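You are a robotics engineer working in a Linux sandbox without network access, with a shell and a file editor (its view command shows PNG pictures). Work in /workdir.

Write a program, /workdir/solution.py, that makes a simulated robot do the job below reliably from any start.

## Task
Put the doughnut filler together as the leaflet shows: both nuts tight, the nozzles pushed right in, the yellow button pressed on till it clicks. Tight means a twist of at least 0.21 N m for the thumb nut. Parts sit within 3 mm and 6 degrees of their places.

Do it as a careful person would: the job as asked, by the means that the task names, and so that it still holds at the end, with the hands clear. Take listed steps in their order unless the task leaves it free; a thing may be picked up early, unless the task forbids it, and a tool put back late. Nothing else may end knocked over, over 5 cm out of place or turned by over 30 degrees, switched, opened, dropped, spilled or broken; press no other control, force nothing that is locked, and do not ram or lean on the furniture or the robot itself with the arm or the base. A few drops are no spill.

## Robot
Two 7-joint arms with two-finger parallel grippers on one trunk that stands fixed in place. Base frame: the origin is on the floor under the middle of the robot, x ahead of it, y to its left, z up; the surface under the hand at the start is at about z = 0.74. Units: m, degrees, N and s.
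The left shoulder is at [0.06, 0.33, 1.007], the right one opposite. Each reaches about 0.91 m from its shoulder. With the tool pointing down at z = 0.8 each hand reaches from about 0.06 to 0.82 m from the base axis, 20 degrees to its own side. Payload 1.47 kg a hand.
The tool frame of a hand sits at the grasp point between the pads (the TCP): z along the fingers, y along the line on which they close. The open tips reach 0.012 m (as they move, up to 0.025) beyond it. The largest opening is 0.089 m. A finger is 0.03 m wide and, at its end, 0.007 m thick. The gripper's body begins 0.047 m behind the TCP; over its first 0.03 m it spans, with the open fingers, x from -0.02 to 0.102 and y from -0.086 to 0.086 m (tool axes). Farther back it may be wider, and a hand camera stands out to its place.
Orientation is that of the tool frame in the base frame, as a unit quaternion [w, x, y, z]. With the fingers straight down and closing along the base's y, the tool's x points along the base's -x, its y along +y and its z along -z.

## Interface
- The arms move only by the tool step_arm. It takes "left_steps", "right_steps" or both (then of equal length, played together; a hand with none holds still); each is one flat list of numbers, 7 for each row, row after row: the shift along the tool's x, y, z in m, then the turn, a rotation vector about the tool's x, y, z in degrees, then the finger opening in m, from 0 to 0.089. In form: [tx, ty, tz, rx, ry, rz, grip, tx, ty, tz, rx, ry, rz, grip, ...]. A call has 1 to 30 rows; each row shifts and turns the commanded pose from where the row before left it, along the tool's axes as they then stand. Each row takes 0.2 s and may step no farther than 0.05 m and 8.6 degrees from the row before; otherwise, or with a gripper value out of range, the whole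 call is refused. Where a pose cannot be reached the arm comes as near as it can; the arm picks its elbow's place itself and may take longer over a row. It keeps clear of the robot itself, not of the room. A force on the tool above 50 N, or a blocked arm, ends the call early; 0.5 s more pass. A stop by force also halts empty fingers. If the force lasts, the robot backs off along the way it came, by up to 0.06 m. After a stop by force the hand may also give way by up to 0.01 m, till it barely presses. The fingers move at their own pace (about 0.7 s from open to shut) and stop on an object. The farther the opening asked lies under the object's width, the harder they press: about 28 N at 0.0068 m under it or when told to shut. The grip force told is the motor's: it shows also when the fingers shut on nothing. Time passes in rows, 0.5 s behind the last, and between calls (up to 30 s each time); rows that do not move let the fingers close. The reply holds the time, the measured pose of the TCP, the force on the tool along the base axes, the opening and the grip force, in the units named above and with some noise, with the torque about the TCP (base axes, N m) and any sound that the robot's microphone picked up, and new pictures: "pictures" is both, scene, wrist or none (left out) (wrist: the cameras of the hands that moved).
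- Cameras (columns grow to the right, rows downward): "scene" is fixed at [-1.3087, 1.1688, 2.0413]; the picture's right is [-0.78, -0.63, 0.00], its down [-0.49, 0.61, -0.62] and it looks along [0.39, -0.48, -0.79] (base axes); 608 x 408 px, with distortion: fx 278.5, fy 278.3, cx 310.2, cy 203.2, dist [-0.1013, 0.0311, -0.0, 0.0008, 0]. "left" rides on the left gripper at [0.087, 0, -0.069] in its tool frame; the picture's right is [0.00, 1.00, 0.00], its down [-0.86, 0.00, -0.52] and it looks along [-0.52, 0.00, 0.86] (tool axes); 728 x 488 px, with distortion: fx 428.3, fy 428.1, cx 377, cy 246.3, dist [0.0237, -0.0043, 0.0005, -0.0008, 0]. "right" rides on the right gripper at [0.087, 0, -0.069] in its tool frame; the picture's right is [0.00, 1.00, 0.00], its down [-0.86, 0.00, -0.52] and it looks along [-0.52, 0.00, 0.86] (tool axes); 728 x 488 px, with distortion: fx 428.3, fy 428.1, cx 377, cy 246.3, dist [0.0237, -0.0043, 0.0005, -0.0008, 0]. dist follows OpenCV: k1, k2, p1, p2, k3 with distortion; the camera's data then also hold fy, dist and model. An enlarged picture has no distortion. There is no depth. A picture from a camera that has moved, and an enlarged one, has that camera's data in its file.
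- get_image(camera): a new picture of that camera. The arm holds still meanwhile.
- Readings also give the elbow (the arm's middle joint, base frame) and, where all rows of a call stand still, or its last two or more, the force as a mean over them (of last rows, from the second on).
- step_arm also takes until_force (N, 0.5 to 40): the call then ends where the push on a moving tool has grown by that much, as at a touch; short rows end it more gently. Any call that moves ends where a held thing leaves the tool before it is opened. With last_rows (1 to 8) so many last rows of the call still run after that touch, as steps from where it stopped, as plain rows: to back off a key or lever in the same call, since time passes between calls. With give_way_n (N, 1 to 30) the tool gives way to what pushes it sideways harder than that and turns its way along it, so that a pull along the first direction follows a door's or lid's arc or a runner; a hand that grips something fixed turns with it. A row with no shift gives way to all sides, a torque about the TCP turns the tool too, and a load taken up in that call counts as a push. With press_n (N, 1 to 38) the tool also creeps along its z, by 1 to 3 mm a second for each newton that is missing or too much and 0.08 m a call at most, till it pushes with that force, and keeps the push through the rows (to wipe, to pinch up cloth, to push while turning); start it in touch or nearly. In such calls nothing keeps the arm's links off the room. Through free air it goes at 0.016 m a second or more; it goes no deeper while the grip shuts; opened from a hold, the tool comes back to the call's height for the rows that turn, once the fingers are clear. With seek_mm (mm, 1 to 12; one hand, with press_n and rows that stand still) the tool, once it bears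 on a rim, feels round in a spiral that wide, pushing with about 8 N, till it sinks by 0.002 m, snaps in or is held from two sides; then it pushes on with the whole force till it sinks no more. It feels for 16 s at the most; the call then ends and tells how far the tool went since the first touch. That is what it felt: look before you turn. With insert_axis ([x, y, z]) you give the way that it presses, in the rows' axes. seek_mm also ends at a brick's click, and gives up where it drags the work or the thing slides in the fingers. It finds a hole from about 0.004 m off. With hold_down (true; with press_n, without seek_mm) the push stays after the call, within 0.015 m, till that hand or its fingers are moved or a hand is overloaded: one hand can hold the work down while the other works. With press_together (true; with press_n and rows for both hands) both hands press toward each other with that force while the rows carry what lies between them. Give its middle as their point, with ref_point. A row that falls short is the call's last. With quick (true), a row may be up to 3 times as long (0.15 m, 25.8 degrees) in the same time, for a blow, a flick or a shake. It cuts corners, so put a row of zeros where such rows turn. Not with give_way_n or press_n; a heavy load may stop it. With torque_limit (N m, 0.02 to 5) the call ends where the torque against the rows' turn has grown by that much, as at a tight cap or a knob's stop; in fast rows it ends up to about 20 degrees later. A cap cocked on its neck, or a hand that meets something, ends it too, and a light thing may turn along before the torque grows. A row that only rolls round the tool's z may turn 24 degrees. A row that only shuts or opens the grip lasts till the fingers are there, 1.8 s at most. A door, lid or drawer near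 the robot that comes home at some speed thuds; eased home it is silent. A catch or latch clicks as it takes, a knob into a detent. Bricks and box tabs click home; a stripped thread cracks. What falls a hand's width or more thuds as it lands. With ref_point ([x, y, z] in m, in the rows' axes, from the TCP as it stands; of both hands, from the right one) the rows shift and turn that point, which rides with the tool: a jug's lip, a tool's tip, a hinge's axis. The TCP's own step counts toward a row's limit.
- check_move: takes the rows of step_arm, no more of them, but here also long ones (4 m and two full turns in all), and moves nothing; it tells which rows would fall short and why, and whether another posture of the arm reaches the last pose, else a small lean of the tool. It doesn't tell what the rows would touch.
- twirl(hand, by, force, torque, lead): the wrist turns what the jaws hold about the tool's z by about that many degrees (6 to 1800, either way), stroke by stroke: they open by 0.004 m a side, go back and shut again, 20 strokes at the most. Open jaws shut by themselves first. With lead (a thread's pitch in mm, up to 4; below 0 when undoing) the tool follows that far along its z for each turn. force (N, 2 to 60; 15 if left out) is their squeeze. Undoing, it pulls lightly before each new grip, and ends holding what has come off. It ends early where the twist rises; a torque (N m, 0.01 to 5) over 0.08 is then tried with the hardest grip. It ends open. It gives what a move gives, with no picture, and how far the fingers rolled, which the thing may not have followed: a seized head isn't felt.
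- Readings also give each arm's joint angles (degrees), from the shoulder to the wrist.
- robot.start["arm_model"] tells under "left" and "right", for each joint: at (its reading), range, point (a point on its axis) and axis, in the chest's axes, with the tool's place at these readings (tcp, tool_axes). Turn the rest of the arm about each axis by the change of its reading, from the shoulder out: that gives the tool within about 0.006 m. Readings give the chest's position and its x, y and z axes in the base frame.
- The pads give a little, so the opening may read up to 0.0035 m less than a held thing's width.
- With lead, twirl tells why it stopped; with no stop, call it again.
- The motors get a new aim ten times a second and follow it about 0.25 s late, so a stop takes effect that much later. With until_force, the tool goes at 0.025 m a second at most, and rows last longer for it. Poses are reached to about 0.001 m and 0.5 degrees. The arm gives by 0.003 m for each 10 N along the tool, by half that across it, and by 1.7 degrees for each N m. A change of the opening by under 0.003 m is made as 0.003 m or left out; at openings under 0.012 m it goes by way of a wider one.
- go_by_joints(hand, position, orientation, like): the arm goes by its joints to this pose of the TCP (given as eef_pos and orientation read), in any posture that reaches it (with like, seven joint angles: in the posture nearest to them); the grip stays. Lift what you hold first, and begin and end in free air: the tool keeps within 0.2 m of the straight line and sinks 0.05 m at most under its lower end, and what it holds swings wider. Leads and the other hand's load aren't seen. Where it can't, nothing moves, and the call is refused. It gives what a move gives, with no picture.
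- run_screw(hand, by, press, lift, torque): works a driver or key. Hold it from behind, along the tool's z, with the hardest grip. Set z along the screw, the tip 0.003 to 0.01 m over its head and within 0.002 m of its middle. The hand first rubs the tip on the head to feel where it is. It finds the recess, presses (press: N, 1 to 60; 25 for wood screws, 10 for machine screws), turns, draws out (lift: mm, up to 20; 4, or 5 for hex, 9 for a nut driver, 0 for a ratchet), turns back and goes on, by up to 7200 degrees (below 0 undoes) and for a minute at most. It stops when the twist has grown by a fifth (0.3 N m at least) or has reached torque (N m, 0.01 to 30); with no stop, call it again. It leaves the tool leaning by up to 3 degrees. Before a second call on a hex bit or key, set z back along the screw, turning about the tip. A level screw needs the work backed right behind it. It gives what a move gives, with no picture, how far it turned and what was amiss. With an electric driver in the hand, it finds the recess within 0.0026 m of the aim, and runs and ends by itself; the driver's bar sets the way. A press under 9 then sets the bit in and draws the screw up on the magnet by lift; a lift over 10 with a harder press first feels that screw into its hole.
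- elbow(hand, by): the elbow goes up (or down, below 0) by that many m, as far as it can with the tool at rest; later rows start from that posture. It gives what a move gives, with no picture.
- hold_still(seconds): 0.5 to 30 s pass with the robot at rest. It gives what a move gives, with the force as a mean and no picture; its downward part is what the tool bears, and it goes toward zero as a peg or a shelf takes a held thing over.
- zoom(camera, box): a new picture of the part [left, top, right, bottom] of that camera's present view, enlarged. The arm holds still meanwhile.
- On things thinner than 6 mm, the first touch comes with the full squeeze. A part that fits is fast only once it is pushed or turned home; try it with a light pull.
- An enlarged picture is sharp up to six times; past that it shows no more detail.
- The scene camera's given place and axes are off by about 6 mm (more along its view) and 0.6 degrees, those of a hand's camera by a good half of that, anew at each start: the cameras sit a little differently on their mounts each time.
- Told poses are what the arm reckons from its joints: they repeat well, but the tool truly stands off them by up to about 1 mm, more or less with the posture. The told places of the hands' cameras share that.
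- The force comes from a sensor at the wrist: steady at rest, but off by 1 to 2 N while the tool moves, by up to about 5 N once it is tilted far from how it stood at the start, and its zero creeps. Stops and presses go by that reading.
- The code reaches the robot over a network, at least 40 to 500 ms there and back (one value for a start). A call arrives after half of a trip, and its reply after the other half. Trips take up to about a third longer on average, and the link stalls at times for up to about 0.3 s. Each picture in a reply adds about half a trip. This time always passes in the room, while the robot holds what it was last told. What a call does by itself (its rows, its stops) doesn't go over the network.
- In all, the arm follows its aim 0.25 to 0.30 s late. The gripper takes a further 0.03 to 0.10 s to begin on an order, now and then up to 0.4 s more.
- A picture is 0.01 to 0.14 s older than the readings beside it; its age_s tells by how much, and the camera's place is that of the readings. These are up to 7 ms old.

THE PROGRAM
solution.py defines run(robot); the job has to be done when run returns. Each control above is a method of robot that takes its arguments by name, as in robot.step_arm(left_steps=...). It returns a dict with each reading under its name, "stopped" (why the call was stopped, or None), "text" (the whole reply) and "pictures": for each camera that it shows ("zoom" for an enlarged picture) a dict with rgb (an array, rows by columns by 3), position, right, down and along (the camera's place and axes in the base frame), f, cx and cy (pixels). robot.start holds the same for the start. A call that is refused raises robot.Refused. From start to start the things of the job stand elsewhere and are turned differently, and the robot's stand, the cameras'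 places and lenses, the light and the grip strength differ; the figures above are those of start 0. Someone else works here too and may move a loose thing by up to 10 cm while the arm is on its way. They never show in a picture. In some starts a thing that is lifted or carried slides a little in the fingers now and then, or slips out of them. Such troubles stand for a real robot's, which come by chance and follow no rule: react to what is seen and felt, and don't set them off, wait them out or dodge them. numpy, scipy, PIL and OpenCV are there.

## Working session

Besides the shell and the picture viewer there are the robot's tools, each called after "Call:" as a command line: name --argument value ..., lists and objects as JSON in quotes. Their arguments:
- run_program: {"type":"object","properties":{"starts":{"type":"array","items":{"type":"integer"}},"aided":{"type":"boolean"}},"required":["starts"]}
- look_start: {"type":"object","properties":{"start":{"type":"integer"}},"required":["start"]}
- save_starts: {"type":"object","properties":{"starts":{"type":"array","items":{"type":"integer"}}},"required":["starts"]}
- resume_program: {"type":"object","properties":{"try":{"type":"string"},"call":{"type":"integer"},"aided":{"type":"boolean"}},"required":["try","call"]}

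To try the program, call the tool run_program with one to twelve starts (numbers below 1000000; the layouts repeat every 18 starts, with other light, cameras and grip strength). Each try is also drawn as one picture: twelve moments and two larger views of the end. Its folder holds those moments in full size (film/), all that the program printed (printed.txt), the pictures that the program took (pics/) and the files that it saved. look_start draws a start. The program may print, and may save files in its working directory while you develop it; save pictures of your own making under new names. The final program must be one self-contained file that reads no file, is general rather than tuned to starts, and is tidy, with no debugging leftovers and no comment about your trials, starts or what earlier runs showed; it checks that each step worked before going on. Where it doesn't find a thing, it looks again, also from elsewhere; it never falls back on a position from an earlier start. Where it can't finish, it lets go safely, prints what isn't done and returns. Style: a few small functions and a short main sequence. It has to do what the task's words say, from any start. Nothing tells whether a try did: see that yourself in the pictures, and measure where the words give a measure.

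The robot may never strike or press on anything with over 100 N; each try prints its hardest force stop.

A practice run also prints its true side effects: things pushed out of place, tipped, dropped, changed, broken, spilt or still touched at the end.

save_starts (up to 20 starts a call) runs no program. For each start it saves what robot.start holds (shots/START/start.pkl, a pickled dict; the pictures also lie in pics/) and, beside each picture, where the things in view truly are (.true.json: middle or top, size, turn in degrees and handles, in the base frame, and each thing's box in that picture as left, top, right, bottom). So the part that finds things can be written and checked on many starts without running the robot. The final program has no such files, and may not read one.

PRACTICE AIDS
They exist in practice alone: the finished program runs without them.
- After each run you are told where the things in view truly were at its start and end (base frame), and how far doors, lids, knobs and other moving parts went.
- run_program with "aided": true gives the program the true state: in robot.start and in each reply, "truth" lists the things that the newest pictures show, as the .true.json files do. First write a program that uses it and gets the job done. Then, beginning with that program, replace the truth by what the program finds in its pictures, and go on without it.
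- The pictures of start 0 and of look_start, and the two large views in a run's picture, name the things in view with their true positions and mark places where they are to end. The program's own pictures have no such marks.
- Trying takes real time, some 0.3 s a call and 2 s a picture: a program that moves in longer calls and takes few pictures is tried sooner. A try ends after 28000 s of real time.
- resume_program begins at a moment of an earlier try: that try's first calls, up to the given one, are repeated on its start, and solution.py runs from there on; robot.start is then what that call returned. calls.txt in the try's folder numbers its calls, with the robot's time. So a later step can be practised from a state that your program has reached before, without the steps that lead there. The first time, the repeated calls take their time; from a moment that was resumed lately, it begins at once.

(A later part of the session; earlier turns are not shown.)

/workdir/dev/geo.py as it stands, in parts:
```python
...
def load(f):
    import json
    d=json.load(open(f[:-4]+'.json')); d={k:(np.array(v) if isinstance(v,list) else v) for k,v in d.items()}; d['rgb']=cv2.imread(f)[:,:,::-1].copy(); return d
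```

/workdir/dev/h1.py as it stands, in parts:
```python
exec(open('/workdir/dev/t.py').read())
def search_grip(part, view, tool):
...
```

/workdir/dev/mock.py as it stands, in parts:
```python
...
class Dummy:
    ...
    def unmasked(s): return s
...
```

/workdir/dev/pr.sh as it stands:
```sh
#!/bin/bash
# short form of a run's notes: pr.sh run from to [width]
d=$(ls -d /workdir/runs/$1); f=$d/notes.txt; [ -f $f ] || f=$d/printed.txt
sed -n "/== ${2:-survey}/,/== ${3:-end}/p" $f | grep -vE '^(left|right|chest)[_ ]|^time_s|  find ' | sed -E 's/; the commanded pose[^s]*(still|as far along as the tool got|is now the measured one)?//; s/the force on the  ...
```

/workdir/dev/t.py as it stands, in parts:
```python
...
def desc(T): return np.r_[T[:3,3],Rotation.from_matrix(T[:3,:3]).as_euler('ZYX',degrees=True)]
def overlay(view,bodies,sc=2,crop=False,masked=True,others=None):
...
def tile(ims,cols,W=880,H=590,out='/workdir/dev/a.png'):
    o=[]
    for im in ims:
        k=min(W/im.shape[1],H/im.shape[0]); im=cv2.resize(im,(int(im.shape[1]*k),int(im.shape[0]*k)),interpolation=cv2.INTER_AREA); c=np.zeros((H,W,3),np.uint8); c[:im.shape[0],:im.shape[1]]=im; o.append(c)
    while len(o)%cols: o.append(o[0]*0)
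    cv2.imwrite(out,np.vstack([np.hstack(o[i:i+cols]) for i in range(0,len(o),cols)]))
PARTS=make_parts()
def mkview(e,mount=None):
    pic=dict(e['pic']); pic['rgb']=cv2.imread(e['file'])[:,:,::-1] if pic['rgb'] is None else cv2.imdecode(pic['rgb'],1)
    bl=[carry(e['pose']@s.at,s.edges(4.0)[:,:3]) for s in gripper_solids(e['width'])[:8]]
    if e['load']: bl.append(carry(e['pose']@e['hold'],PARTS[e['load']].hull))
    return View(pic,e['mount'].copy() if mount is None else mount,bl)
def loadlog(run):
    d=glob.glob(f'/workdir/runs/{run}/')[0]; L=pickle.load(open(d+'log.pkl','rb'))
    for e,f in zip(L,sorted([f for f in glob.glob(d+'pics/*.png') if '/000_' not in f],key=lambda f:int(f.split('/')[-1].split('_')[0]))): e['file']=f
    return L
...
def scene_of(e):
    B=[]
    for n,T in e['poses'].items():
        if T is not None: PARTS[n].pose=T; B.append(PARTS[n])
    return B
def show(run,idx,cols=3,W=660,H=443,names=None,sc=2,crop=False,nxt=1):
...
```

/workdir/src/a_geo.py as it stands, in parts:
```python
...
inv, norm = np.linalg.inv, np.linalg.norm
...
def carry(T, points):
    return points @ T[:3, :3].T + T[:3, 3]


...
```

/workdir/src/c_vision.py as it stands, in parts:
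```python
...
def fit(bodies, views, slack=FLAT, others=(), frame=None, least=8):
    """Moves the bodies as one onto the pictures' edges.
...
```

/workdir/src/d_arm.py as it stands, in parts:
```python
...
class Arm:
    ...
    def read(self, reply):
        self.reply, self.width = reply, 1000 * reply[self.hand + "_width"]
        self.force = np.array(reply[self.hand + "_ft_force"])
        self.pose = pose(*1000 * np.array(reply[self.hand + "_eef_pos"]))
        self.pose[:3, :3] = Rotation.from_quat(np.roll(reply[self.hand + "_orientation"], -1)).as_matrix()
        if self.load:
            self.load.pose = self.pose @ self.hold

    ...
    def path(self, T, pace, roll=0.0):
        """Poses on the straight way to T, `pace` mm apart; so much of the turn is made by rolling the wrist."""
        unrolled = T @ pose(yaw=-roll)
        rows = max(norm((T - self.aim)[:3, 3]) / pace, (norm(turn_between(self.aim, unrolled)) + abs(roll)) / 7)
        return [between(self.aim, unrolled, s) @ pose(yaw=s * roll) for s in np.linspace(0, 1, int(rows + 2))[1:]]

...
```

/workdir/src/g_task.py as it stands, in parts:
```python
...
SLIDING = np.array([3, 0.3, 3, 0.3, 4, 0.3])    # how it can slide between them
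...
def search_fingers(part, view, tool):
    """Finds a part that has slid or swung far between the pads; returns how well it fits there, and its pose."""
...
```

```bash
cd /workdir; export OMP_NUM_THREADS=1; cat > /tmp/q.py <<'E'
exec(open('/workdir/dev/t.py').read())
L=loadlog('029_start200'); ims=[]
for i in (73,74,75,76):
    e=L[i]; v=mkview(e); B=scene_of(L[i+1]); p=PARTS['plunger']
    if e['load']: p.pose=e['pose']@e['hold']
    im=overlay(v,[p],2,False,masked=False,others=B).copy(); cv2.putText(im,str(i),(10,50),0,1.6,(0,255,255),3); ims.append(im)
tile(ims,2,950,640)
E
python3 /tmp/q.py; dev/pr.sh 029_start200 block valve 190 | head -30; for r in runs/021_* runs/029_*; do f=$r/notes.txt; [ -f $f ] || f=$r/printed.txt; echo -n "${r: -3}"; sed -n '/== plunger/,/== button/p' $f | grep -E "hold view|lowered|sought|placed" | sed -E 's/ +/ /g; s/^\[[^]]*\]//; s/off.*//; s/hold view [0-9]* //; s/(slid [0-9.]*).*/\1/; s/placed view \[[0-9, ]*\]//; s/misfit.*//' | tr '\n' '|'; echo; done
```

```text
[70 177s] == block 12:56:47 cpu 55
[74 184s] pick block left lean 0 view 24 q 0.79 moved [ 1.69 0.32 0. -0.11 -0. 0. ]
[77 189s] gripped 56.0 24.9 force [-0.8 0.6 1.6] off [ 0.52 -0.03 0.11 -0.25 -0.08 0.08]
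[78 189s] held view 25 q 0.77 side [-0. 0.32 -0. 0.08 -0. -0. ] seen [ 0.52 -0.13 -0.43 -0.15 0.16 -0. ]
[79 191s] lifted 56.0 force [ 0.5 -0.2 -6. ]
[81 197s] carried [ 86. 74. 149. 174. 174. 174. 174.] off 6.3 [ 27.3 15.2 17.9 106.8 -5. 60.1 119.7]
[82 198s] machine view [26] q 0.08 moved [0.54 1.31 0.65 0.09]
[82 198s] SETBACK the filler is not where it was [ 440.63 -35.17 883.9 -107.74 0.36 -1.27]
[83 199s] go: off by 6.2
[84 200s] go: off by 6.1
[86 205s] carried [181. 174. 174. 174. 174. 99. 70.] off 1.9 [ 6.3 4.5 0.6 138.8 -0.1 37.4 98.6]
[101 235s] FIND base 0.78 round [408.72 -23.64] at [415.77 -44.2 803.5 ] [-118.6 0. -0. ]
[109 285s] FIND block 0.98 round [472.78 279.47] at [473.17 282.06 783. ] [-88.57 0. 0. ]
[112 296s] pick block left lean 0 view 33 q 0.86 moved [ 0.81 -0.11 0. -0.03 -0. -0. ]
[115 301s] gripped 56.0 25.2 force [0.4 0.7 0.5] off [ 0.67 -0.56 0.41 -0.22 0.16 -0. ]
[116 302s] held view 34 q 0.76 side [ 0. -0.39 -0. 0.15 0. -0. ] seen [ 0.31 -0.12 -0.44 -0.17 0.15 0. ]
[117 304s] lifted 56.0 force [ 0.7 -0.1 -5.5]
[119 309s] carried [ 86. 69. 99. 174. 174. 174. 174.] off 0.4 [ 27.8 19.5 19.8 100.9 -7.6 61.1 112. ]
[120 310s] machine view [35] q 0.69 moved [ 1.32 0.12 -0.13 -0.37]
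[120 310s] hold view 35 q 0.48 0.69 slid 0.4 [ 0.14 0.12 -0. 0.08 0.11 0.02]
[122 319s] lowered False short 0.2 off [ 0.14 0.23 0. -0.35 -0.1 0.1 ] [-0.1 0.5 -3. ] [-0.13, 0.11, -0.03] 
[125 322s] machine view [36] q 0.55 moved [-0.02 -0.42 -0.61 0.07]
[125 322s] placed view [36] q 0.87 misfit [0.8 0.96 0.48]
[125 322s] == valve 13:00:04 cpu 92
t36 q 0.35 0.49 slid 1.4| q 0.42 0.53 slid 1.2| lowered True short 0.3 |  q 0.69 |
t37 q 0.53 0.59 slid 1.1| q 0.37 0.60 slid 1.3| lowered False short -0.0 |  q 0.70 |
t39 q 0.38 0.55 slid 1.8| q 0.47 0.54 slid 0.5| lowered True short 0.7 |  q 0.62 |
t40 q 0.09 0.55 slid 1.4| q 0.21 0.57 slid 1.0| lowered False short -1.0 |  q 0.62 |
t41 q 0.60 0.66 slid 0.6| q 0.42 0.66 slid 0.9| lowered False short -0.2 |  q 0.83 |
t43 q 0.50 0.54 slid 0.4| q 0.41 0.55 slid 0.3| lowered False short 0.7 |  q 0.66 |
t44 q 0.54 0.68 slid 0.8| q 0.52 0.66 slid 1.0| lowered False short -0.8 |  q 0.73 |
t46 q 0.50 0.63 slid 1.4| q 0.49 0.61 slid 1.3| lowered False short 0.4 |  q 0.78 |
t47 q 0.21 0.59 slid 0.7| q 0.50 0.62 slid 0.6| lowered False short 0.0 |  q 0.70 |
t49
t50 q 0.33 0.61 slid 2.0| q 0.14 0.61 slid 1.0| lowered False short -0.4 |  q 0.68 |
t51 q 0.45 0.61 slid 1.0| q 0.54 0.64 slid 1.6| lowered False short 0.5 |  q 0.76 |
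200 q 0.07 0.24 slid 6.3| q 0.15 0.29 slid 4.1| lowered True short 2.5 | sought False short -2.4 |  q 0.18 |  q 0.14 | q 0.51 0.62 slid 1.3| q 0.44 0.61 slid 1.8| lowered False short -0.7 |  q 0.72 |
201 q 0.36 0.58 slid 1.4| q 0.41 0.60 slid 1.4| lowered False short 0.1 |  q 0.71 |
202 q 0.31 0.44 slid 2.1| q 0.28 0.46 slid 5.2| lowered True short 30.9 | sought True short -1.6 |  q 0.56 |
203 q 0.55 0.56 slid 0.3| q 0.46 0.62 slid 0.6| lowered False short -0.1 |  q 0.82 |
204
205 q 0.45 0.54 slid 0.5| q 0.54 0.59 slid 0.4| lowered False short 0.2 |  q 0.75 |
206 q 0.52 0.64 slid 0.5| q 0.42 0.60 slid 0.8| lowered False short 0.0 |  q 0.74 |
207 q 0.50 0.60 slid 0.7| q 0.47 0.58 slid 0.5| lowered False short 0.0 |  q 0.61 |
208
209 q 0.34 0.52 slid 1.4| q 0.25 0.54 slid 1.3| lowered False short -0.1 |  q 0.60 |
210 q 0.38 0.47 slid 1.4| q 0.46 0.54 slid 1.3| lowered False short 0.1 |  q 0.63 |
211 q 0.61 0.68 slid 0.5| q 0.61 0.67 slid 1.2| lowered False short 0.1 |  q 0.64 |
```

View /workdir/dev/a.png

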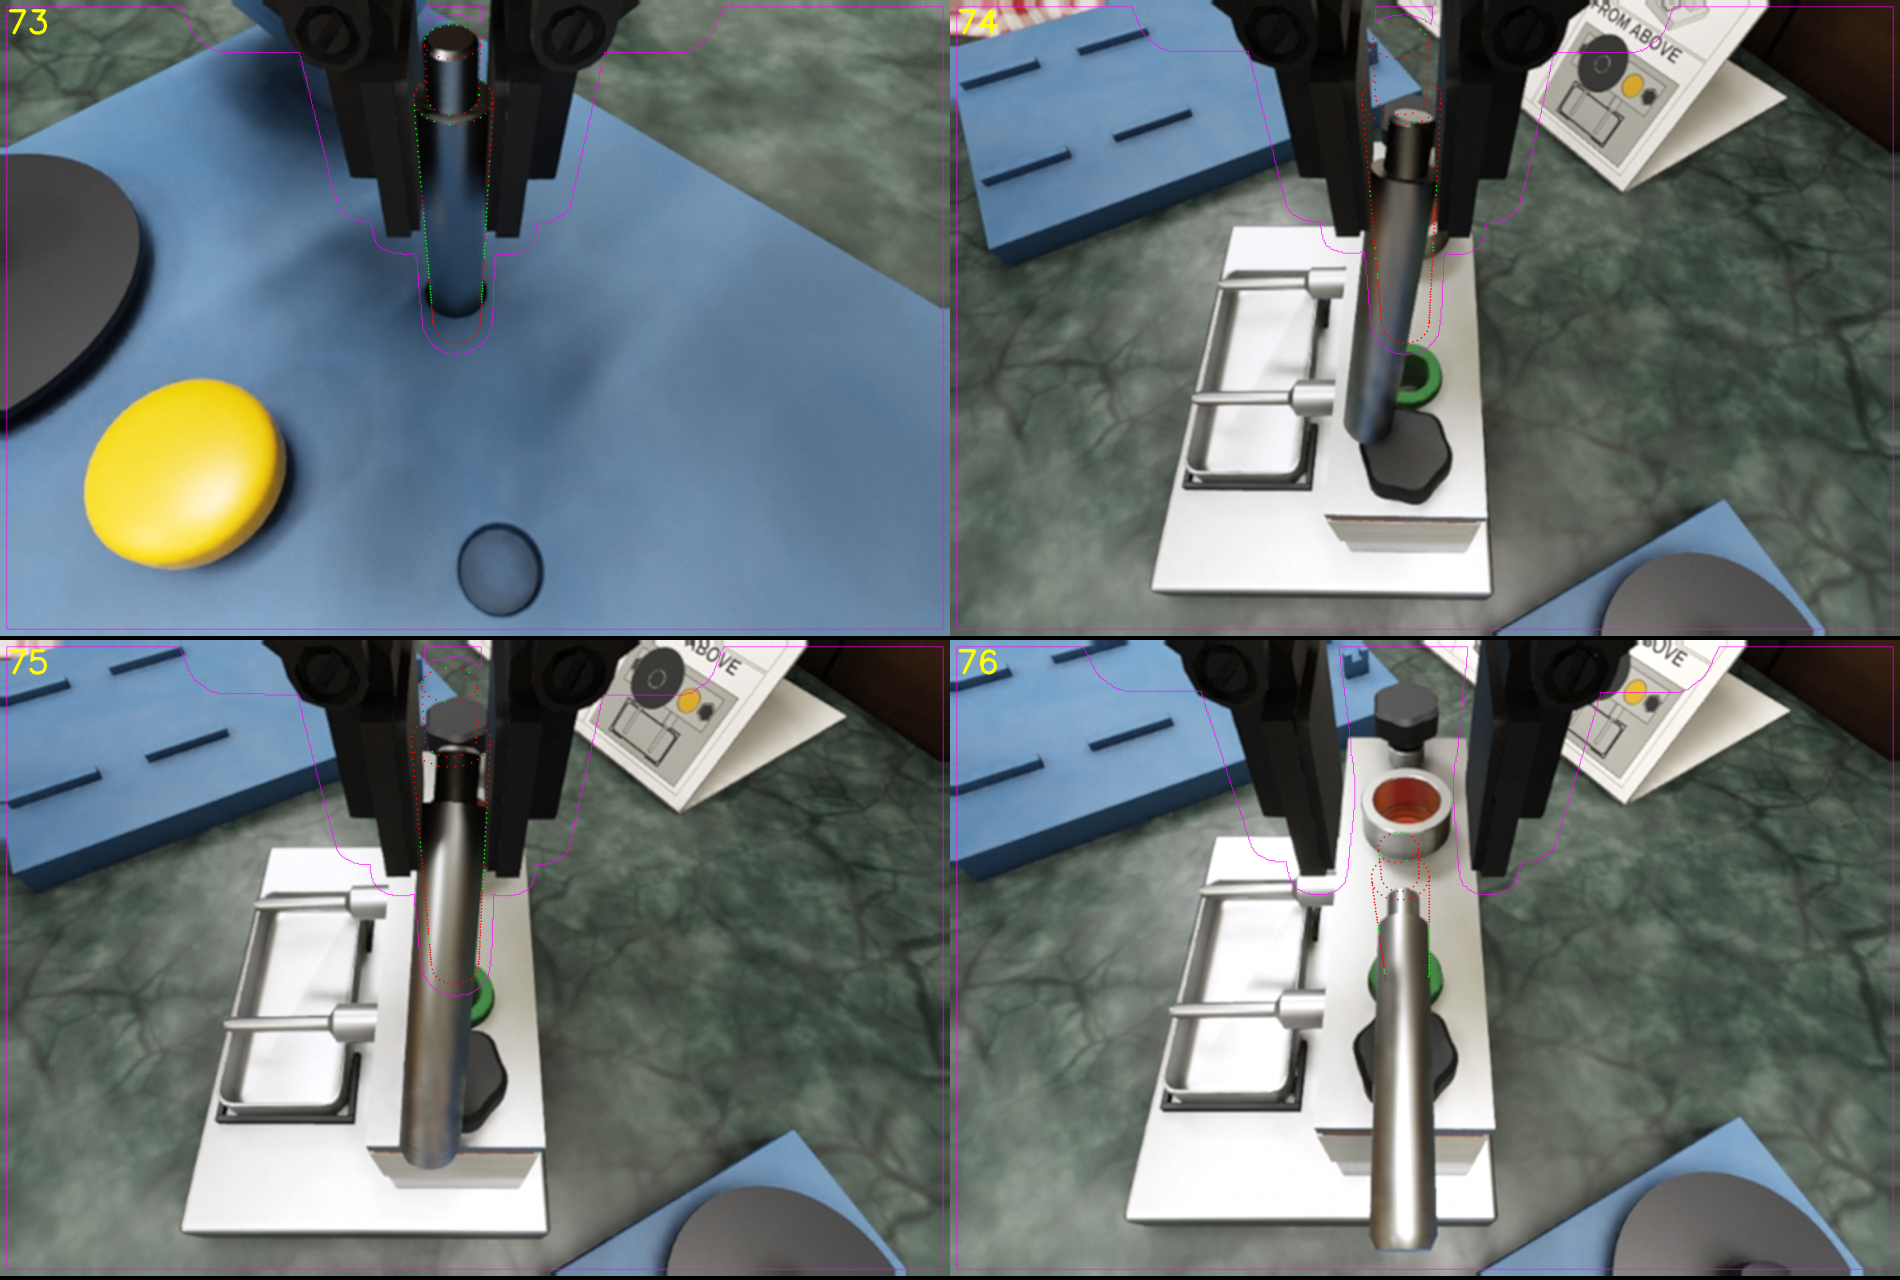

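```bash
cd /workdir; for r in runs/021_* runs/029_*; do f=$r/notes.txt; [ -f $f ] || f=$r/printed.txt; grep -E -B1 "go: off by|carry short|carried.*off ([3-9]|[0-9][0-9])\." $f | grep -v '^--' | sed -E 's/ +/ /g' | awk -v r=${r: -3} '{ if ($0 ~ /go: off|carry short|carried.*off ([3-9]|[0-9][0-9])\./) { if (prev !~ /pushed|pressed|sought|dragged|waggled|peck/) print r, substr($0,1,200), "  <<< ", substr(prev,1,50) } prev=$0 }'; done; sed -n '80,88p;298,308p' runs/029_start200/calls.txt
```

```text
t40 [588 1515s] go: off by 2.2   <<<  [583 1508s] carried [324. 324. 299. 268. 240. 240.
t41 [57 200s] go: off by 8.7   <<<  [55 196s] pulled None [16.2 -1.6 -1.8] 58.1 [-4.72
t41 [246 929s] go: off by 2.1   <<<  [245 926s] == nozzle 1 01:11:32 cpu 155
t41 [247 930s] go: off by 2.2   <<<  [246 929s] go: off by 2.1
t41 [365 1173s] go: off by 2.5   <<<  [364 1171s] pick lid right lean 30 view 87 q 0.51 
t41 [372 1190s] carried [ 92. 86. 161. 236. 311. 311. 311. 317.] off 4.0 None [33.8 36.7 3.7 62.9 -6.7 50.9 8.3]   <<<  [370 1183s] lifted 27.5 force [ 0.3 -0.4 -0.8]
t41 [374 1193s] go: off by 4.3   <<<  [373 1191s] hold view 89 q 0.26 0.48 slid 0.5 [ 0.
t43 [40 125s] go: off by 10.4   <<<  [38 121s] pulled None [16. -1.3 0.9] 57.6 [-6.49 7
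t43 [58 175s] go: off by 9.7   <<<  [56 172s] pulled None [16.4 -1.8 -1.3] 58.0 [-6.86
t43 [248 761s] go: off by 2.1   <<<  [247 760s] == nut 2 01:11:22 cpu 127
t44 [40 116s] go: off by 7.9   <<<  [38 112s] pulled None [12.7 3.3 0.4] 58.0 [ 2.41 1
t44 [72 188s] go: off by 3.1   <<<  [68 173s] == block 00:50:44 cpu 55
t44 [73 189s] go: off by 4.0   <<<  [72 188s] go: off by 3.1
t44 [257 698s] go: off by 2.1   <<<  [254 695s] lowered True short -0.8 off [-0.09 0.3 
t44 [258 699s] go: off by 2.6   <<<  [257 698s] go: off by 2.1
t44 [595 1427s] go: off by 2.1   <<<  [594 1426s] carried [320. 333. 332. 310. 258. 183.
t44 [602 1436s] go: off by 2.1   <<<  [595 1427s] go: off by 2.1
t44 [692 1605s] carried [ 92. 76. 122. 197. 261. 311. 311. 311.] off 23.1 None [28.8 27.5 13.3 75.9 -7.6 46.7 -1.9]   <<<  [690 1599s] lifted 27.5 force [ 0.7 0.7 -2. ]
t46 [313 957s] go: off by 4.9   <<<  [312 955s] go: off by 26.2
t46 [355 1055s] go: off by 2.2   <<<  [354 1053s] == lid 01:14:45 cpu 74
200 [81 197s] carried [ 86. 74. 149. 174. 174. 174. 174.] off 6.3 [ 27.3 15.2 17.9 106.8 -5. 60.1 119.7]   <<<  [79 191s] lifted 56.0 force [ 0.5 -0.2 -6. ]
200 [83 199s] go: off by 6.2   <<<  [82 198s] SETBACK the filler is not where it was [
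200 [84 200s] go: off by 6.1   <<<  [83 199s] go: off by 6.2
200 [302 969s] go: off by 16.7   <<<  [301 967s] hold view 74 q 0.07 0.24 slid 6.3 [ 1.9
200 [303 970s] go: off by 16.3   <<<  [302 969s] go: off by 16.7
202 [129 343s] go: off by 2.1   <<<  [128 342s] pick gasket left lean 5 view 36 q 0.90 
202 [134 350s] go: off by 2.2   <<<  [133 349s] held view 37 q 0.75 side [ 0. 1.03 0. -
202 [221 837s] go: off by 2.3   <<<  [220 836s] pick nozzle 1 left lean 30 view 54 q 0.
202 [222 838s] go: off by 2.5   <<<  [221 837s] go: off by 2.3
203 [57 191s] go: off by 8.8   <<<  [55 188s] pulled None [15.2 0.4 0. ] 58.0 [-5.02 8
203 [339 1142s] go: off by 3.9   <<<  [338 1140s] go: off by 26.4
205 [40 134s] go: off by 10.6   <<<  [38 130s] pulled None [15.6 -0.8 1.7] 57.6 [-7.22 
205 [58 206s] go: off by 8.3   <<<  [56 202s] pulled None [15.3 -2.4 -3. ] 58.0 [-6.73
206 [40 131s] go: off by 9.4   <<<  [38 128s] pulled None [14.6 2.9 0.7] 57.9 [ 2.25 1
206 [544 1629s] go: off by 3.9   <<<  [542 1625s] lowered False short 3.1 off [-0.55 7.4
207 [281 979s] go: off by 2.2   <<<  [280 977s] pick hopper left lean 15 view 66 q 0.72
207 [287 987s] go: off by 2.3   <<<  [286 986s] lifted 7.3 force [-0.1 -0.1 -2.5]
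207 [299 1015s] go: off by 2.1   <<<  [297 1012s] lowered False short 0.2 off [-0.04 0.6
207 [304 1025s] go: off by 2.6   <<<  [301 1017s] == lid 13:21:20 cpu 71
207 [305 1026s] go: off by 2.4   <<<  [304 1025s] go: off by 2.6
208 [118 293s] go: off by 2.5   <<<  [115 290s] SETBACK the fingers met something on th
80 192.2 s step_arm
81 196.7 s step_arm
82 197.5 s step_arm
83 198.6 s step_arm
84 199.6 s step_arm
85 200.4 s step_arm
86 204.9 s step_arm
87 205.7 s step_arm
88 207.0 s step_arm
298 955.6 s step_arm
299 962.2 s step_arm
300 966.1 s step_arm
301 966.9 s step_arm
302 968.7 s step_arm
303 969.7 s step_arm
304 970.8 s step_arm
305 971.6 s step_arm
306 974.5 s step_arm
307 978.3 s step_arm
308 995.5 s step_arm
```

```bash
cd /workdir; export OMP_NUM_THREADS=1; cat > /tmp/q.py <<'E'
exec(open('/workdir/dev/t.py').read())
L=loadlog('029_start200')
for i in (23,24,25,26,73,74,75): print(i,L[i]['t'],desc(L[i]['pose']),L[i]['width'])
print(desc(L[25]['poses']['base']),desc(L[34]['poses']['base']))
for n in ('hopper','lid','button','nut 2','plunger'): print(n,desc(L[73]['poses'][n]))
show('029_start200',[23,25,26,35],2,900,600,nxt=0)
E
python3 /tmp/q.py
```

```text
23 177.3 [ 370.3   -13.2   847.6    72.08   -0.98 -179.44] 70.4
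24 184.4 [ 472.1   281.3   845.5    91.46    0.08 -179.92] 70.4
25 189.4 [ 471.8   280.    795.4    91.46    0.08 -179.76] 56.0
26 197.5 [ 441.1   -35.    917.4    72.59   -0.28 -178.65] 56.4
73 953.1 [ 401.   -346.1   829.    133.44    0.17  179.8 ] 15.299999999999999
74 966.9 [ 430.8   -99.9   982.9  -118.15   -0.02  179.59] 15.5
75 971.6 [ 431.3   -99.1   962.5  -118.56    0.02  179.74] 15.5
[ 408.72  -23.64  739.22 -108.88    0.     -0.  ] [ 415.77  -44.19  740.   -118.6     0.     -0.  ]
hopper [ 494.58 -388.71  744.    -91.67    0.      0.  ]
lid [ 498.68 -248.76  762.    -91.67    0.      0.  ]
button [ 401.13 -265.92  762.    -91.67    0.      0.  ]
nut 2 [ 412.63 -133.19  853.45  121.3     0.     -0.  ]
plunger [ 401.18 -346.41  744.    -91.68   -0.15    0.06]
```

View /workdir/dev/a.png

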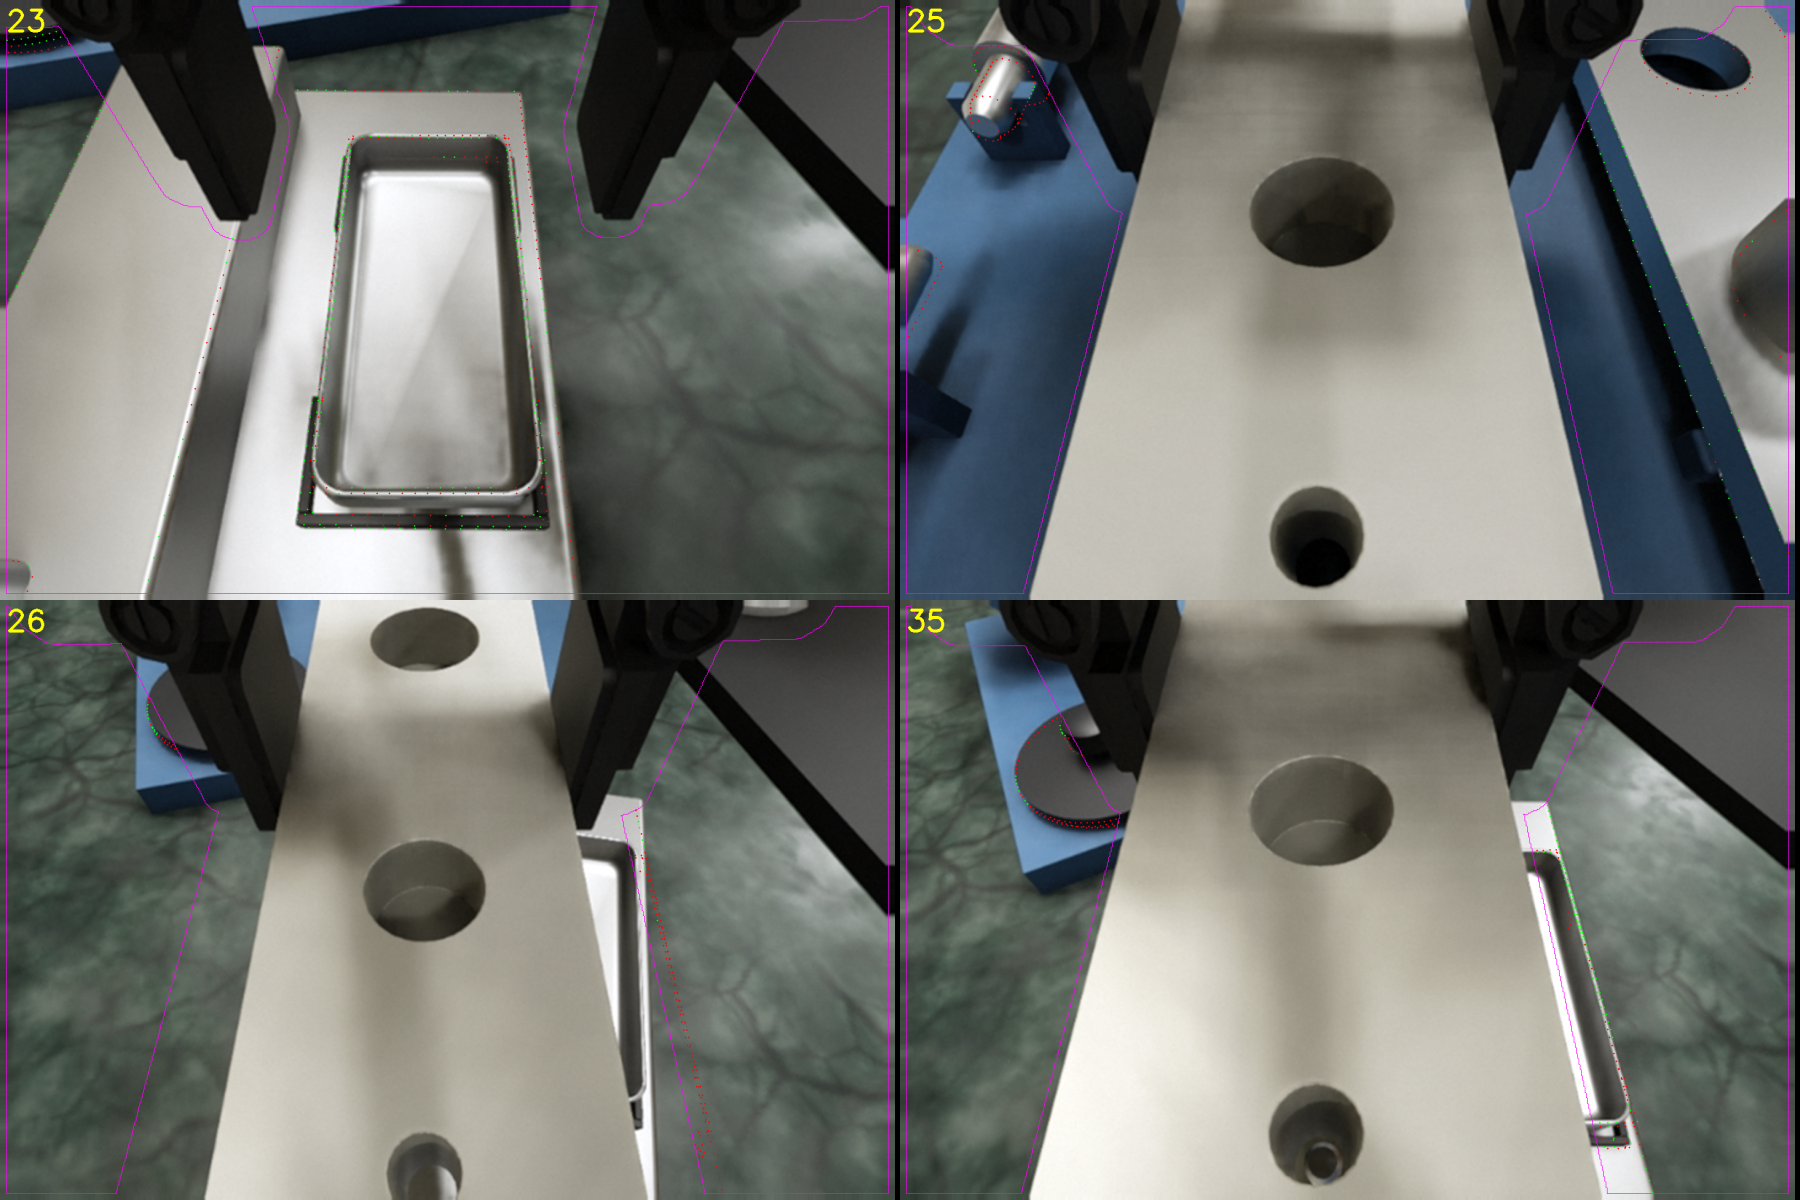

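```bash
cd /workdir; export OMP_NUM_THREADS=1; cp -r src src_bak_029; cat > dev/hs.py <<'E'
exec(open('/workdir/dev/t.py').read())
import re,os
for d in sorted(glob.glob('/workdir/runs/'+sys.argv[1]+'*')):
    run=d.split('/')[-1]; L=loadlog(run); f=d+'/notes.txt' if os.path.exists(d+'/notes.txt') else d+'/printed.txt'
    q0=None
    for l in open(f):
        m=re.search(r'held view (\d+) q ([\d.]+)',l)
        if m: q0=float(m[2]); first=True
        m=re.search(r'hold view (\d+) q ([\d.]+) ([\d.]+) slid ([\d.]+)',l)
        if m and first:
            first=False
            i=int(m[1]); e=L[i]; p=PARTS[e['load']]; v=mkview(e).unmasked(); p.pose=e['pose']@e['seen']; T0=p.pose
            q=fit([p],[v],SLIDING,frame=e['pose']); qs,T=search_fingers(p,v,e['pose'])
            print(f"{p.name:9s} {run[-3:]} {i:3d} pick {q0:.2f} unmoved {m[2]} local {q:.2f} slid {m[4]:>4s} search {qs:.2f} far {norm(carry(T,p.hull)-carry(T0,p.hull),axis=1).max():.1f}",flush=True)
E
(timeout 560 python3 dev/hs.py 029 > /tmp/hs29.txt 2>&1 &) ; timeout 560 python3 dev/hs.py 021 > /tmp/hs21.txt 2>&1; sleep 5; wc -l /tmp/hs2*.txt; cat /tmp/hs2*.txt | sed 's/nut /nut/; s/nozzle /nozzle/' | awk '$9<0.33 || $9<0.75*$5 || $11>3 || ($15>5 && $13>$9)' | sort
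```

```text
  6 /tmp/hs21.txt
  2 /tmp/hs29.txt
  8 total
                                               ~~~~~~^^^
    i=int(m[1]); e=L[i]; p=PARTS[e['load']]; v=mkview(e).unmasked(); p.pose=e['pose']@e['seen']; T0=p.pose
  File "/workdir/dev/hs.py", line 12, in <module>
  File "<string>", line 26, in mkview
KeyError: 'file'
Traceback (most recent call last):
```

```bash
cd /workdir; cat /tmp/hs29.txt; ls runs/021_start36 runs/021_start36/pics | head; sleep 420; wc -l /tmp/hs29.txt; cat /tmp/hs29.txt | sed 's/nut /nut/; s/nozzle /nozzle/' | awk '$9<0.33 || $9<0.75*$5 || $11>3 || ($15>5 && $13>$9)' | sort
```

```text
pan       200  21 pick 0.63 unmoved 0.47 local 0.56 slid  0.7 search 0.48 far 39.4
block     200  35 pick 0.76 unmoved 0.48 local 0.68 slid  0.4 search 0.69 far 0.4
valve     200  39 pick 0.25 unmoved 0.21 local 0.37 slid  0.7 search 0.32 far 26.4
sleeve    200  43 pick 0.46 unmoved 0.32 local 0.54 slid  0.7 search 0.54 far 0.7
gasket    200  48 pick 0.78 unmoved 0.29 local 0.68 slid  1.2 search 0.69 far 1.2
plate     200  52 pick 0.76 unmoved 0.34 local 0.61 slid  0.8 search 0.62 far 1.0
runs/021_start36:
calls.txt
ckpt.pkl
film.png
finds.pkl
log.pkl
printed.txt
solution.py
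159 /tmp/hs29.txt
block     208  26 pick 0.72 unmoved 0.06 local 0.66 slid  5.6 search 0.71 far 6.5
hopper    205  85 pick 0.12 unmoved 0.02 local 0.32 slid 15.4 search 0.68 far 11.5
hopper    206 111 pick 0.22 unmoved 0.12 local 0.51 slid  9.8 search 0.78 far 11.5
lid       202 106 pick 0.38 unmoved 0.08 local 0.39 slid  6.7 search 0.40 far 6.8
nut1     200  56 pick 0.26 unmoved 0.33 local 0.34 slid  0.8 search 0.45 far 16.5
nut1     201  44 pick 0.37 unmoved 0.15 local 0.32 slid  1.8 search 0.28 far 10.8
nut1     203  56 pick 0.26 unmoved 0.32 local 0.40 slid  1.4 search 0.41 far 8.0
nut1     205  54 pick 0.26 unmoved 0.36 local 0.40 slid  1.1 search 0.44 far 8.0
nut1     206  57 pick 0.34 unmoved 0.27 local 0.34 slid  2.0 search 0.42 far 14.8
nut1     208  61 pick 0.34 unmoved 0.30 local 0.44 slid  1.5 search 0.47 far 8.1
nut1     209  49 pick 0.31 unmoved 0.21 local 0.25 slid  2.1 search 0.32 far 2.6
nut1     210  45 pick 0.28 unmoved 0.13 local 0.31 slid  2.3 search 0.32 far 13.8
nut1     211  42 pick 0.32 unmoved 0.25 local 0.29 slid  0.8 search 0.31 far 1.4
nut2     200  60 pick 0.36 unmoved 0.20 local 0.43 slid  1.8 search 0.46 far 16.6
nut2     206  62 pick 0.24 unmoved 0.19 local 0.38 slid  3.5 search 0.43 far 9.4
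nut2     208  66 pick 0.36 unmoved 0.20 local 0.37 slid  2.9 search 0.44 far 16.4
nut2     210  49 pick 0.26 unmoved 0.19 local 0.38 slid  2.9 search 0.43 far 15.8
pan       206  20 pick 0.63 unmoved 0.23 local 0.53 slid  3.1 search 0.53 far 3.1
plunger   200  74 pick 0.42 unmoved 0.07 local 0.25 slid  6.3 search 0.65 far 36.9
plunger   202  92 pick 0.38 unmoved 0.31 local 0.44 slid  2.1 search 0.46 far 5.4
sleeve    202  29 pick 0.50 unmoved 0.19 local 0.56 slid  4.0 search 0.56 far 4.0
valve     204  25 pick 0.15 unmoved 0.32 local 0.36 slid  0.3 search 0.39 far 21.4
valve     206  29 pick 0.17 unmoved 0.19 local 0.35 slid  1.3 search 0.40 far 21.7
valve     207  25 pick 0.38 unmoved 0.30 local 0.33 slid  0.4 search 0.38 far 24.5
valve     208  31 pick 0.28 unmoved 0.17 local 0.35 slid  0.5 search 0.38 far 18.7ls: cannot access 'runs/021_start36/pics': No such file or directory
```

```bash
cd /workdir; tail -5 dev/mem.log; sort -k3 -n dev/mem.log | tail -3; df -h /workdir | tail -1; du -sh runs; for d in runs/*; do [ -d $d/pics ] && [ -f $d/finds.pkl ] && echo -n "$(basename $d):$(python3 -c "import pickle;print(len(pickle.load(open('$d/finds.pkl','rb'))))") "; done; cat src/a_geo.py | sed -n 1,191p
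```

```text
10:07:26 258 0.00 21
10:07:46 258 0.00 21
10:08:06 258 0.00 21
10:08:26 258 0.00 21
10:08:46 258 0.00 21
05:41:47 2001 5.00 21 15 4 3 139 15 4 3 186 15 4 3 226 15 4 3 311 15 4 3 259 15 4 3 296 15 4 3 295 15 4 3 263
05:42:27 1609 5.35 21 15 4 3 139 15 4 3 186 15 4 3 226 15 4 3 211 15 4 3 230 15 4 3 230 15 4 3 183 15 4 3 168
05:42:07 1871 5.59 21 15 4 3 139 15 4 3 186 15 4 3 226 15 4 3 211 15 4 3 293 15 4 3 230 15 4 3 183 15 4 3 299
/dev/vda        252G  3.3G   78G   4% /
1.7G	runs
024_start100:4 024_start101:15 024_start102:31 024_start103:7 024_start104:28 024_start105:13 024_start106:56 024_start107:11 024_start108:22 024_start109:41 027_start102:3 028_start100:76 029_start200:5 029_start201:2 029_start202:8 029_start203:2 029_start204:29 029_start205:2 029_start206:7 029_start207:0 029_start208:8 029_start209:1 029_start210:14 029_start211:0 """Assembles the doughnut filler in the leaflet's order.

Lengths are in mm and angles in degrees; a pose is a 4 x 4 matrix in the robot's base frame.
Parts are modelled by boxes and cones, found by fitting the models' edges to the hand cameras'
pictures, and put in place with guarded moves.
"""
import collections
import contextlib
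import copy
import functools
import itertools

import cv2
import numpy as np
from scipy.ndimage import maximum_filter1d
from scipy.spatial.transform import Rotation

inv, norm = np.linalg.inv, np.linalg.norm
TABLE = 740.0
BOARD_TOP = 22.0
UP = np.array([0, 0, 1.0])


class Setback(Exception):
    """A step did not work out; it may be tried again."""


class NoWay(Setback):
    """No way was found for a move, so nothing has moved."""


# ---------------------------------------------------------------- geometry

def pose(x=0.0, y=0.0, z=0.0, yaw=0.0, pitch=0.0, roll=0.0):
    T = np.eye(4)
    T[:3, :3] = Rotation.from_euler("ZYX", [yaw, pitch, roll], degrees=True).as_matrix()
    T[:3, 3] = x, y, z
    return T


def shifted(T, shift):
    T = T.copy()
    T[:3, 3] += shift
    return T


def twisted(delta):
    """The pose that shifts by delta[:3] and turns by the rotation vector delta[3:]."""
    T = pose(*delta[:3])
    T[:3, :3] = Rotation.from_rotvec(delta[3:], degrees=True).as_matrix()
    return T


def carry(T, points):
    return points @ T[:3, :3].T + T[:3, 3]


def turn_between(A, B):
    return Rotation.from_matrix(A[:3, :3].T @ B[:3, :3]).as_rotvec(degrees=True)


def between(A, B, share):
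    return shifted(A @ twisted(np.r_[0, 0, 0, share * turn_between(A, B)]), share * (B - A)[:3, 3])


def unit(v):
    return v / (norm(v, axis=-1, keepdims=True) + 1e-9)


def line(a, b, spacing):
    """Rows of (point, tangent) along a straight edge."""
    count = int(norm(b - a) / spacing + 0.5)
    points = a + np.outer((np.arange(count) + 0.5) / max(count, 1), b - a)
    return np.c_[points, np.tile(unit(b - a), (count, 1))]


def ring(radius, z, spacing, lobes):
    angle = np.linspace(0, 2 * np.pi, max(10, int(2 * np.pi * radius / spacing)), endpoint=False)
    radius = radius - lobes * np.cos(6 * angle)
    points = np.c_[radius * np.cos(angle), radius * np.sin(angle), np.full(len(angle), z)]
    return np.c_[points, unit(np.roll(points, 1, 0) - np.roll(points, -1, 0))]


class Box:
    """A box; `faint` says how many of its levels of edges, from the bottom up, do not show well in a picture."""

    def __init__(self, length, width, z0, z1, at=np.eye(4), faint=0):
        self.at, self.faint = at @ pose(z=(z0 + z1) / 2), faint
        self.half = np.array([length, width, z1 - z0]) / 2

    def distance(self, points):
        q = np.abs(points) - self.half
        return norm(np.maximum(q, 0), axis=-1) + np.minimum(q.max(-1), 0)

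    def edges(self, spacing, eye=None):
        rows = [np.zeros((0, 6))]
        for axis, s1, s2 in itertools.product(range(3), (-1, 1), (-1, 1)):
            along, n1, n2 = np.roll(np.eye(3), -axis, 0) * [[1], [s1], [s2]] * self.half
            if eye is None or np.sign((n1 + n2)[2]) + 1 >= self.faint:
                rows.append(line(n1 + n2 - along, n1 + n2 + along, spacing))
        return np.vstack(rows)


class Cone:
    """A frustum round z, with six `lobes` this high; with no height it is just a circle, such as a hole's mouth."""

    def __init__(self, r0, z0, r1=None, z1=None, at=np.eye(4), lobes=0.0):
        self.at, self.r0, self.z0, self.lobes = at, r0, z0, lobes
        self.r1, self.z1 = (r0, z0) if r1 is None else (r1, z1)
        self.slope = (self.r1 - r0) / max(self.z1 - z0, 1e-6)

    def distance(self, points):
        z = points[..., 2]
        wall = self.r0 - self.lobes + self.slope * (np.clip(z, self.z0, self.z1) - self.z0)
        side = (np.hypot(points[..., 0], points[..., 1]) - wall) / np.hypot(1, self.slope)
        return np.maximum(side, np.maximum(self.z0 - z, z - self.z1))

    def edges(self, spacing, eye=None):
        rows = [ring(self.r1, self.z1, spacing, self.lobes)]
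        if self.z1 == self.z0:
            return rows[0]
        sides = np.arange(4) * np.pi / 2
        if eye is not None:
            cosine = (self.r0 + self.slope * (eye[2] - self.z0)) / norm(eye[:2])
            sides = np.arctan2(eye[1], eye[0]) + np.array([-1, 1]) * np.arccos(cosine) if abs(cosine) < 1 else []
        for angle in sides:
            out = np.array([np.cos(angle), np.sin(angle), 0])
            rows.append(line(self.r0 * out + [0, 0, self.z0], self.r1 * out + [0, 0, self.z1], spacing))
        return np.vstack(rows + [ring(self.r0, self.z0, spacing, self.lobes)])


def turned(*profile, **options):
    """The cones of a turned part, from its (radius, height) corners."""
    return [Cone(*a, *b, **options) for a, b in zip(profile, profile[1:]) if b[1] > a[1]]


class Body:
    def __init__(self, solids, place=None, spacing=5.0):
        self.solids, self.pose, self.spacing = solids, place, spacing
        self.clouds = [carry(solid.at, solid.edges(5.0)[:, :3]) for solid in solids]
        self.hull = np.vstack(self.clouds)
        self.middle = (self.hull.min(0) + self.hull.max(0)) / 2
        self.radius = norm(self.hull - self.middle, axis=1).max()

    def edges(self, spacing, eye=None):
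        rows = []
        for solid in self.solids:
            e = solid.edges(spacing, None if eye is None else carry(inv(solid.at), eye))
            rows.append(np.c_[carry(solid.at, e[:, :3]), e[:, 3:] @ solid.at[:3, :3].T])
        return np.vstack(rows)

    def distance(self, points, place=None):
        """Signed distance of points from the body; far ones get a lower bound."""
        local = carry(inv(self.pose if place is None else place), points)
        distance = norm(local - self.middle, axis=-1) - self.radius
        near = distance < 15
        if near.any():
            distance[near] = np.min([s.distance(carry(inv(s.at), local[near])) for s in self.solids], axis=0)
        return distance

    def centre(self):
        return carry(self.pose, self.middle)

    def top(self):
        return carry(self.pose, self.hull)[:, 2].max()


def gap(body, place, other, other_place):
    if norm(carry(place, body.middle) - carry(other_place, other.middle)) > body.radius + other.radius + 15:
        return 15.0
    return min(other.distance(carry(place, body.hull), other_place).min(),
               body.distance(carry(other_place, other.hull), place).min())


def clearance(body, place, others):
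    """The least gap between a body at this place and the other bodies or the table."""
    return min([carry(place, body.hull)[:, 2].min() - TABLE] + [gap(body, place, other, other.pose) for other in others])


def cell(points):
    """Where points lie on a relief map, as (column, row)."""
    return np.clip(points[..., :2] / 5 + [20.5, 220.5], 0, [259, 439]).astype(np.int32)


def relief(placed, up=1):
    """A map, 5 mm a cell, of how high these (body, pose) pairs reach; with up=-1, of minus how low."""
    image = np.full((440, 260), -1e4, np.float32)
    clouds = [carry(place, cloud) * [1, 1, up] for body, place in placed for cloud in body.clouds]
    for cloud in sorted(clouds, key=lambda cloud: cloud[:, 2].max()):
        cv2.fillConvexPoly(image, cv2.convexHull(cell(cloud)), cloud[:, 2].max())
    return image
```

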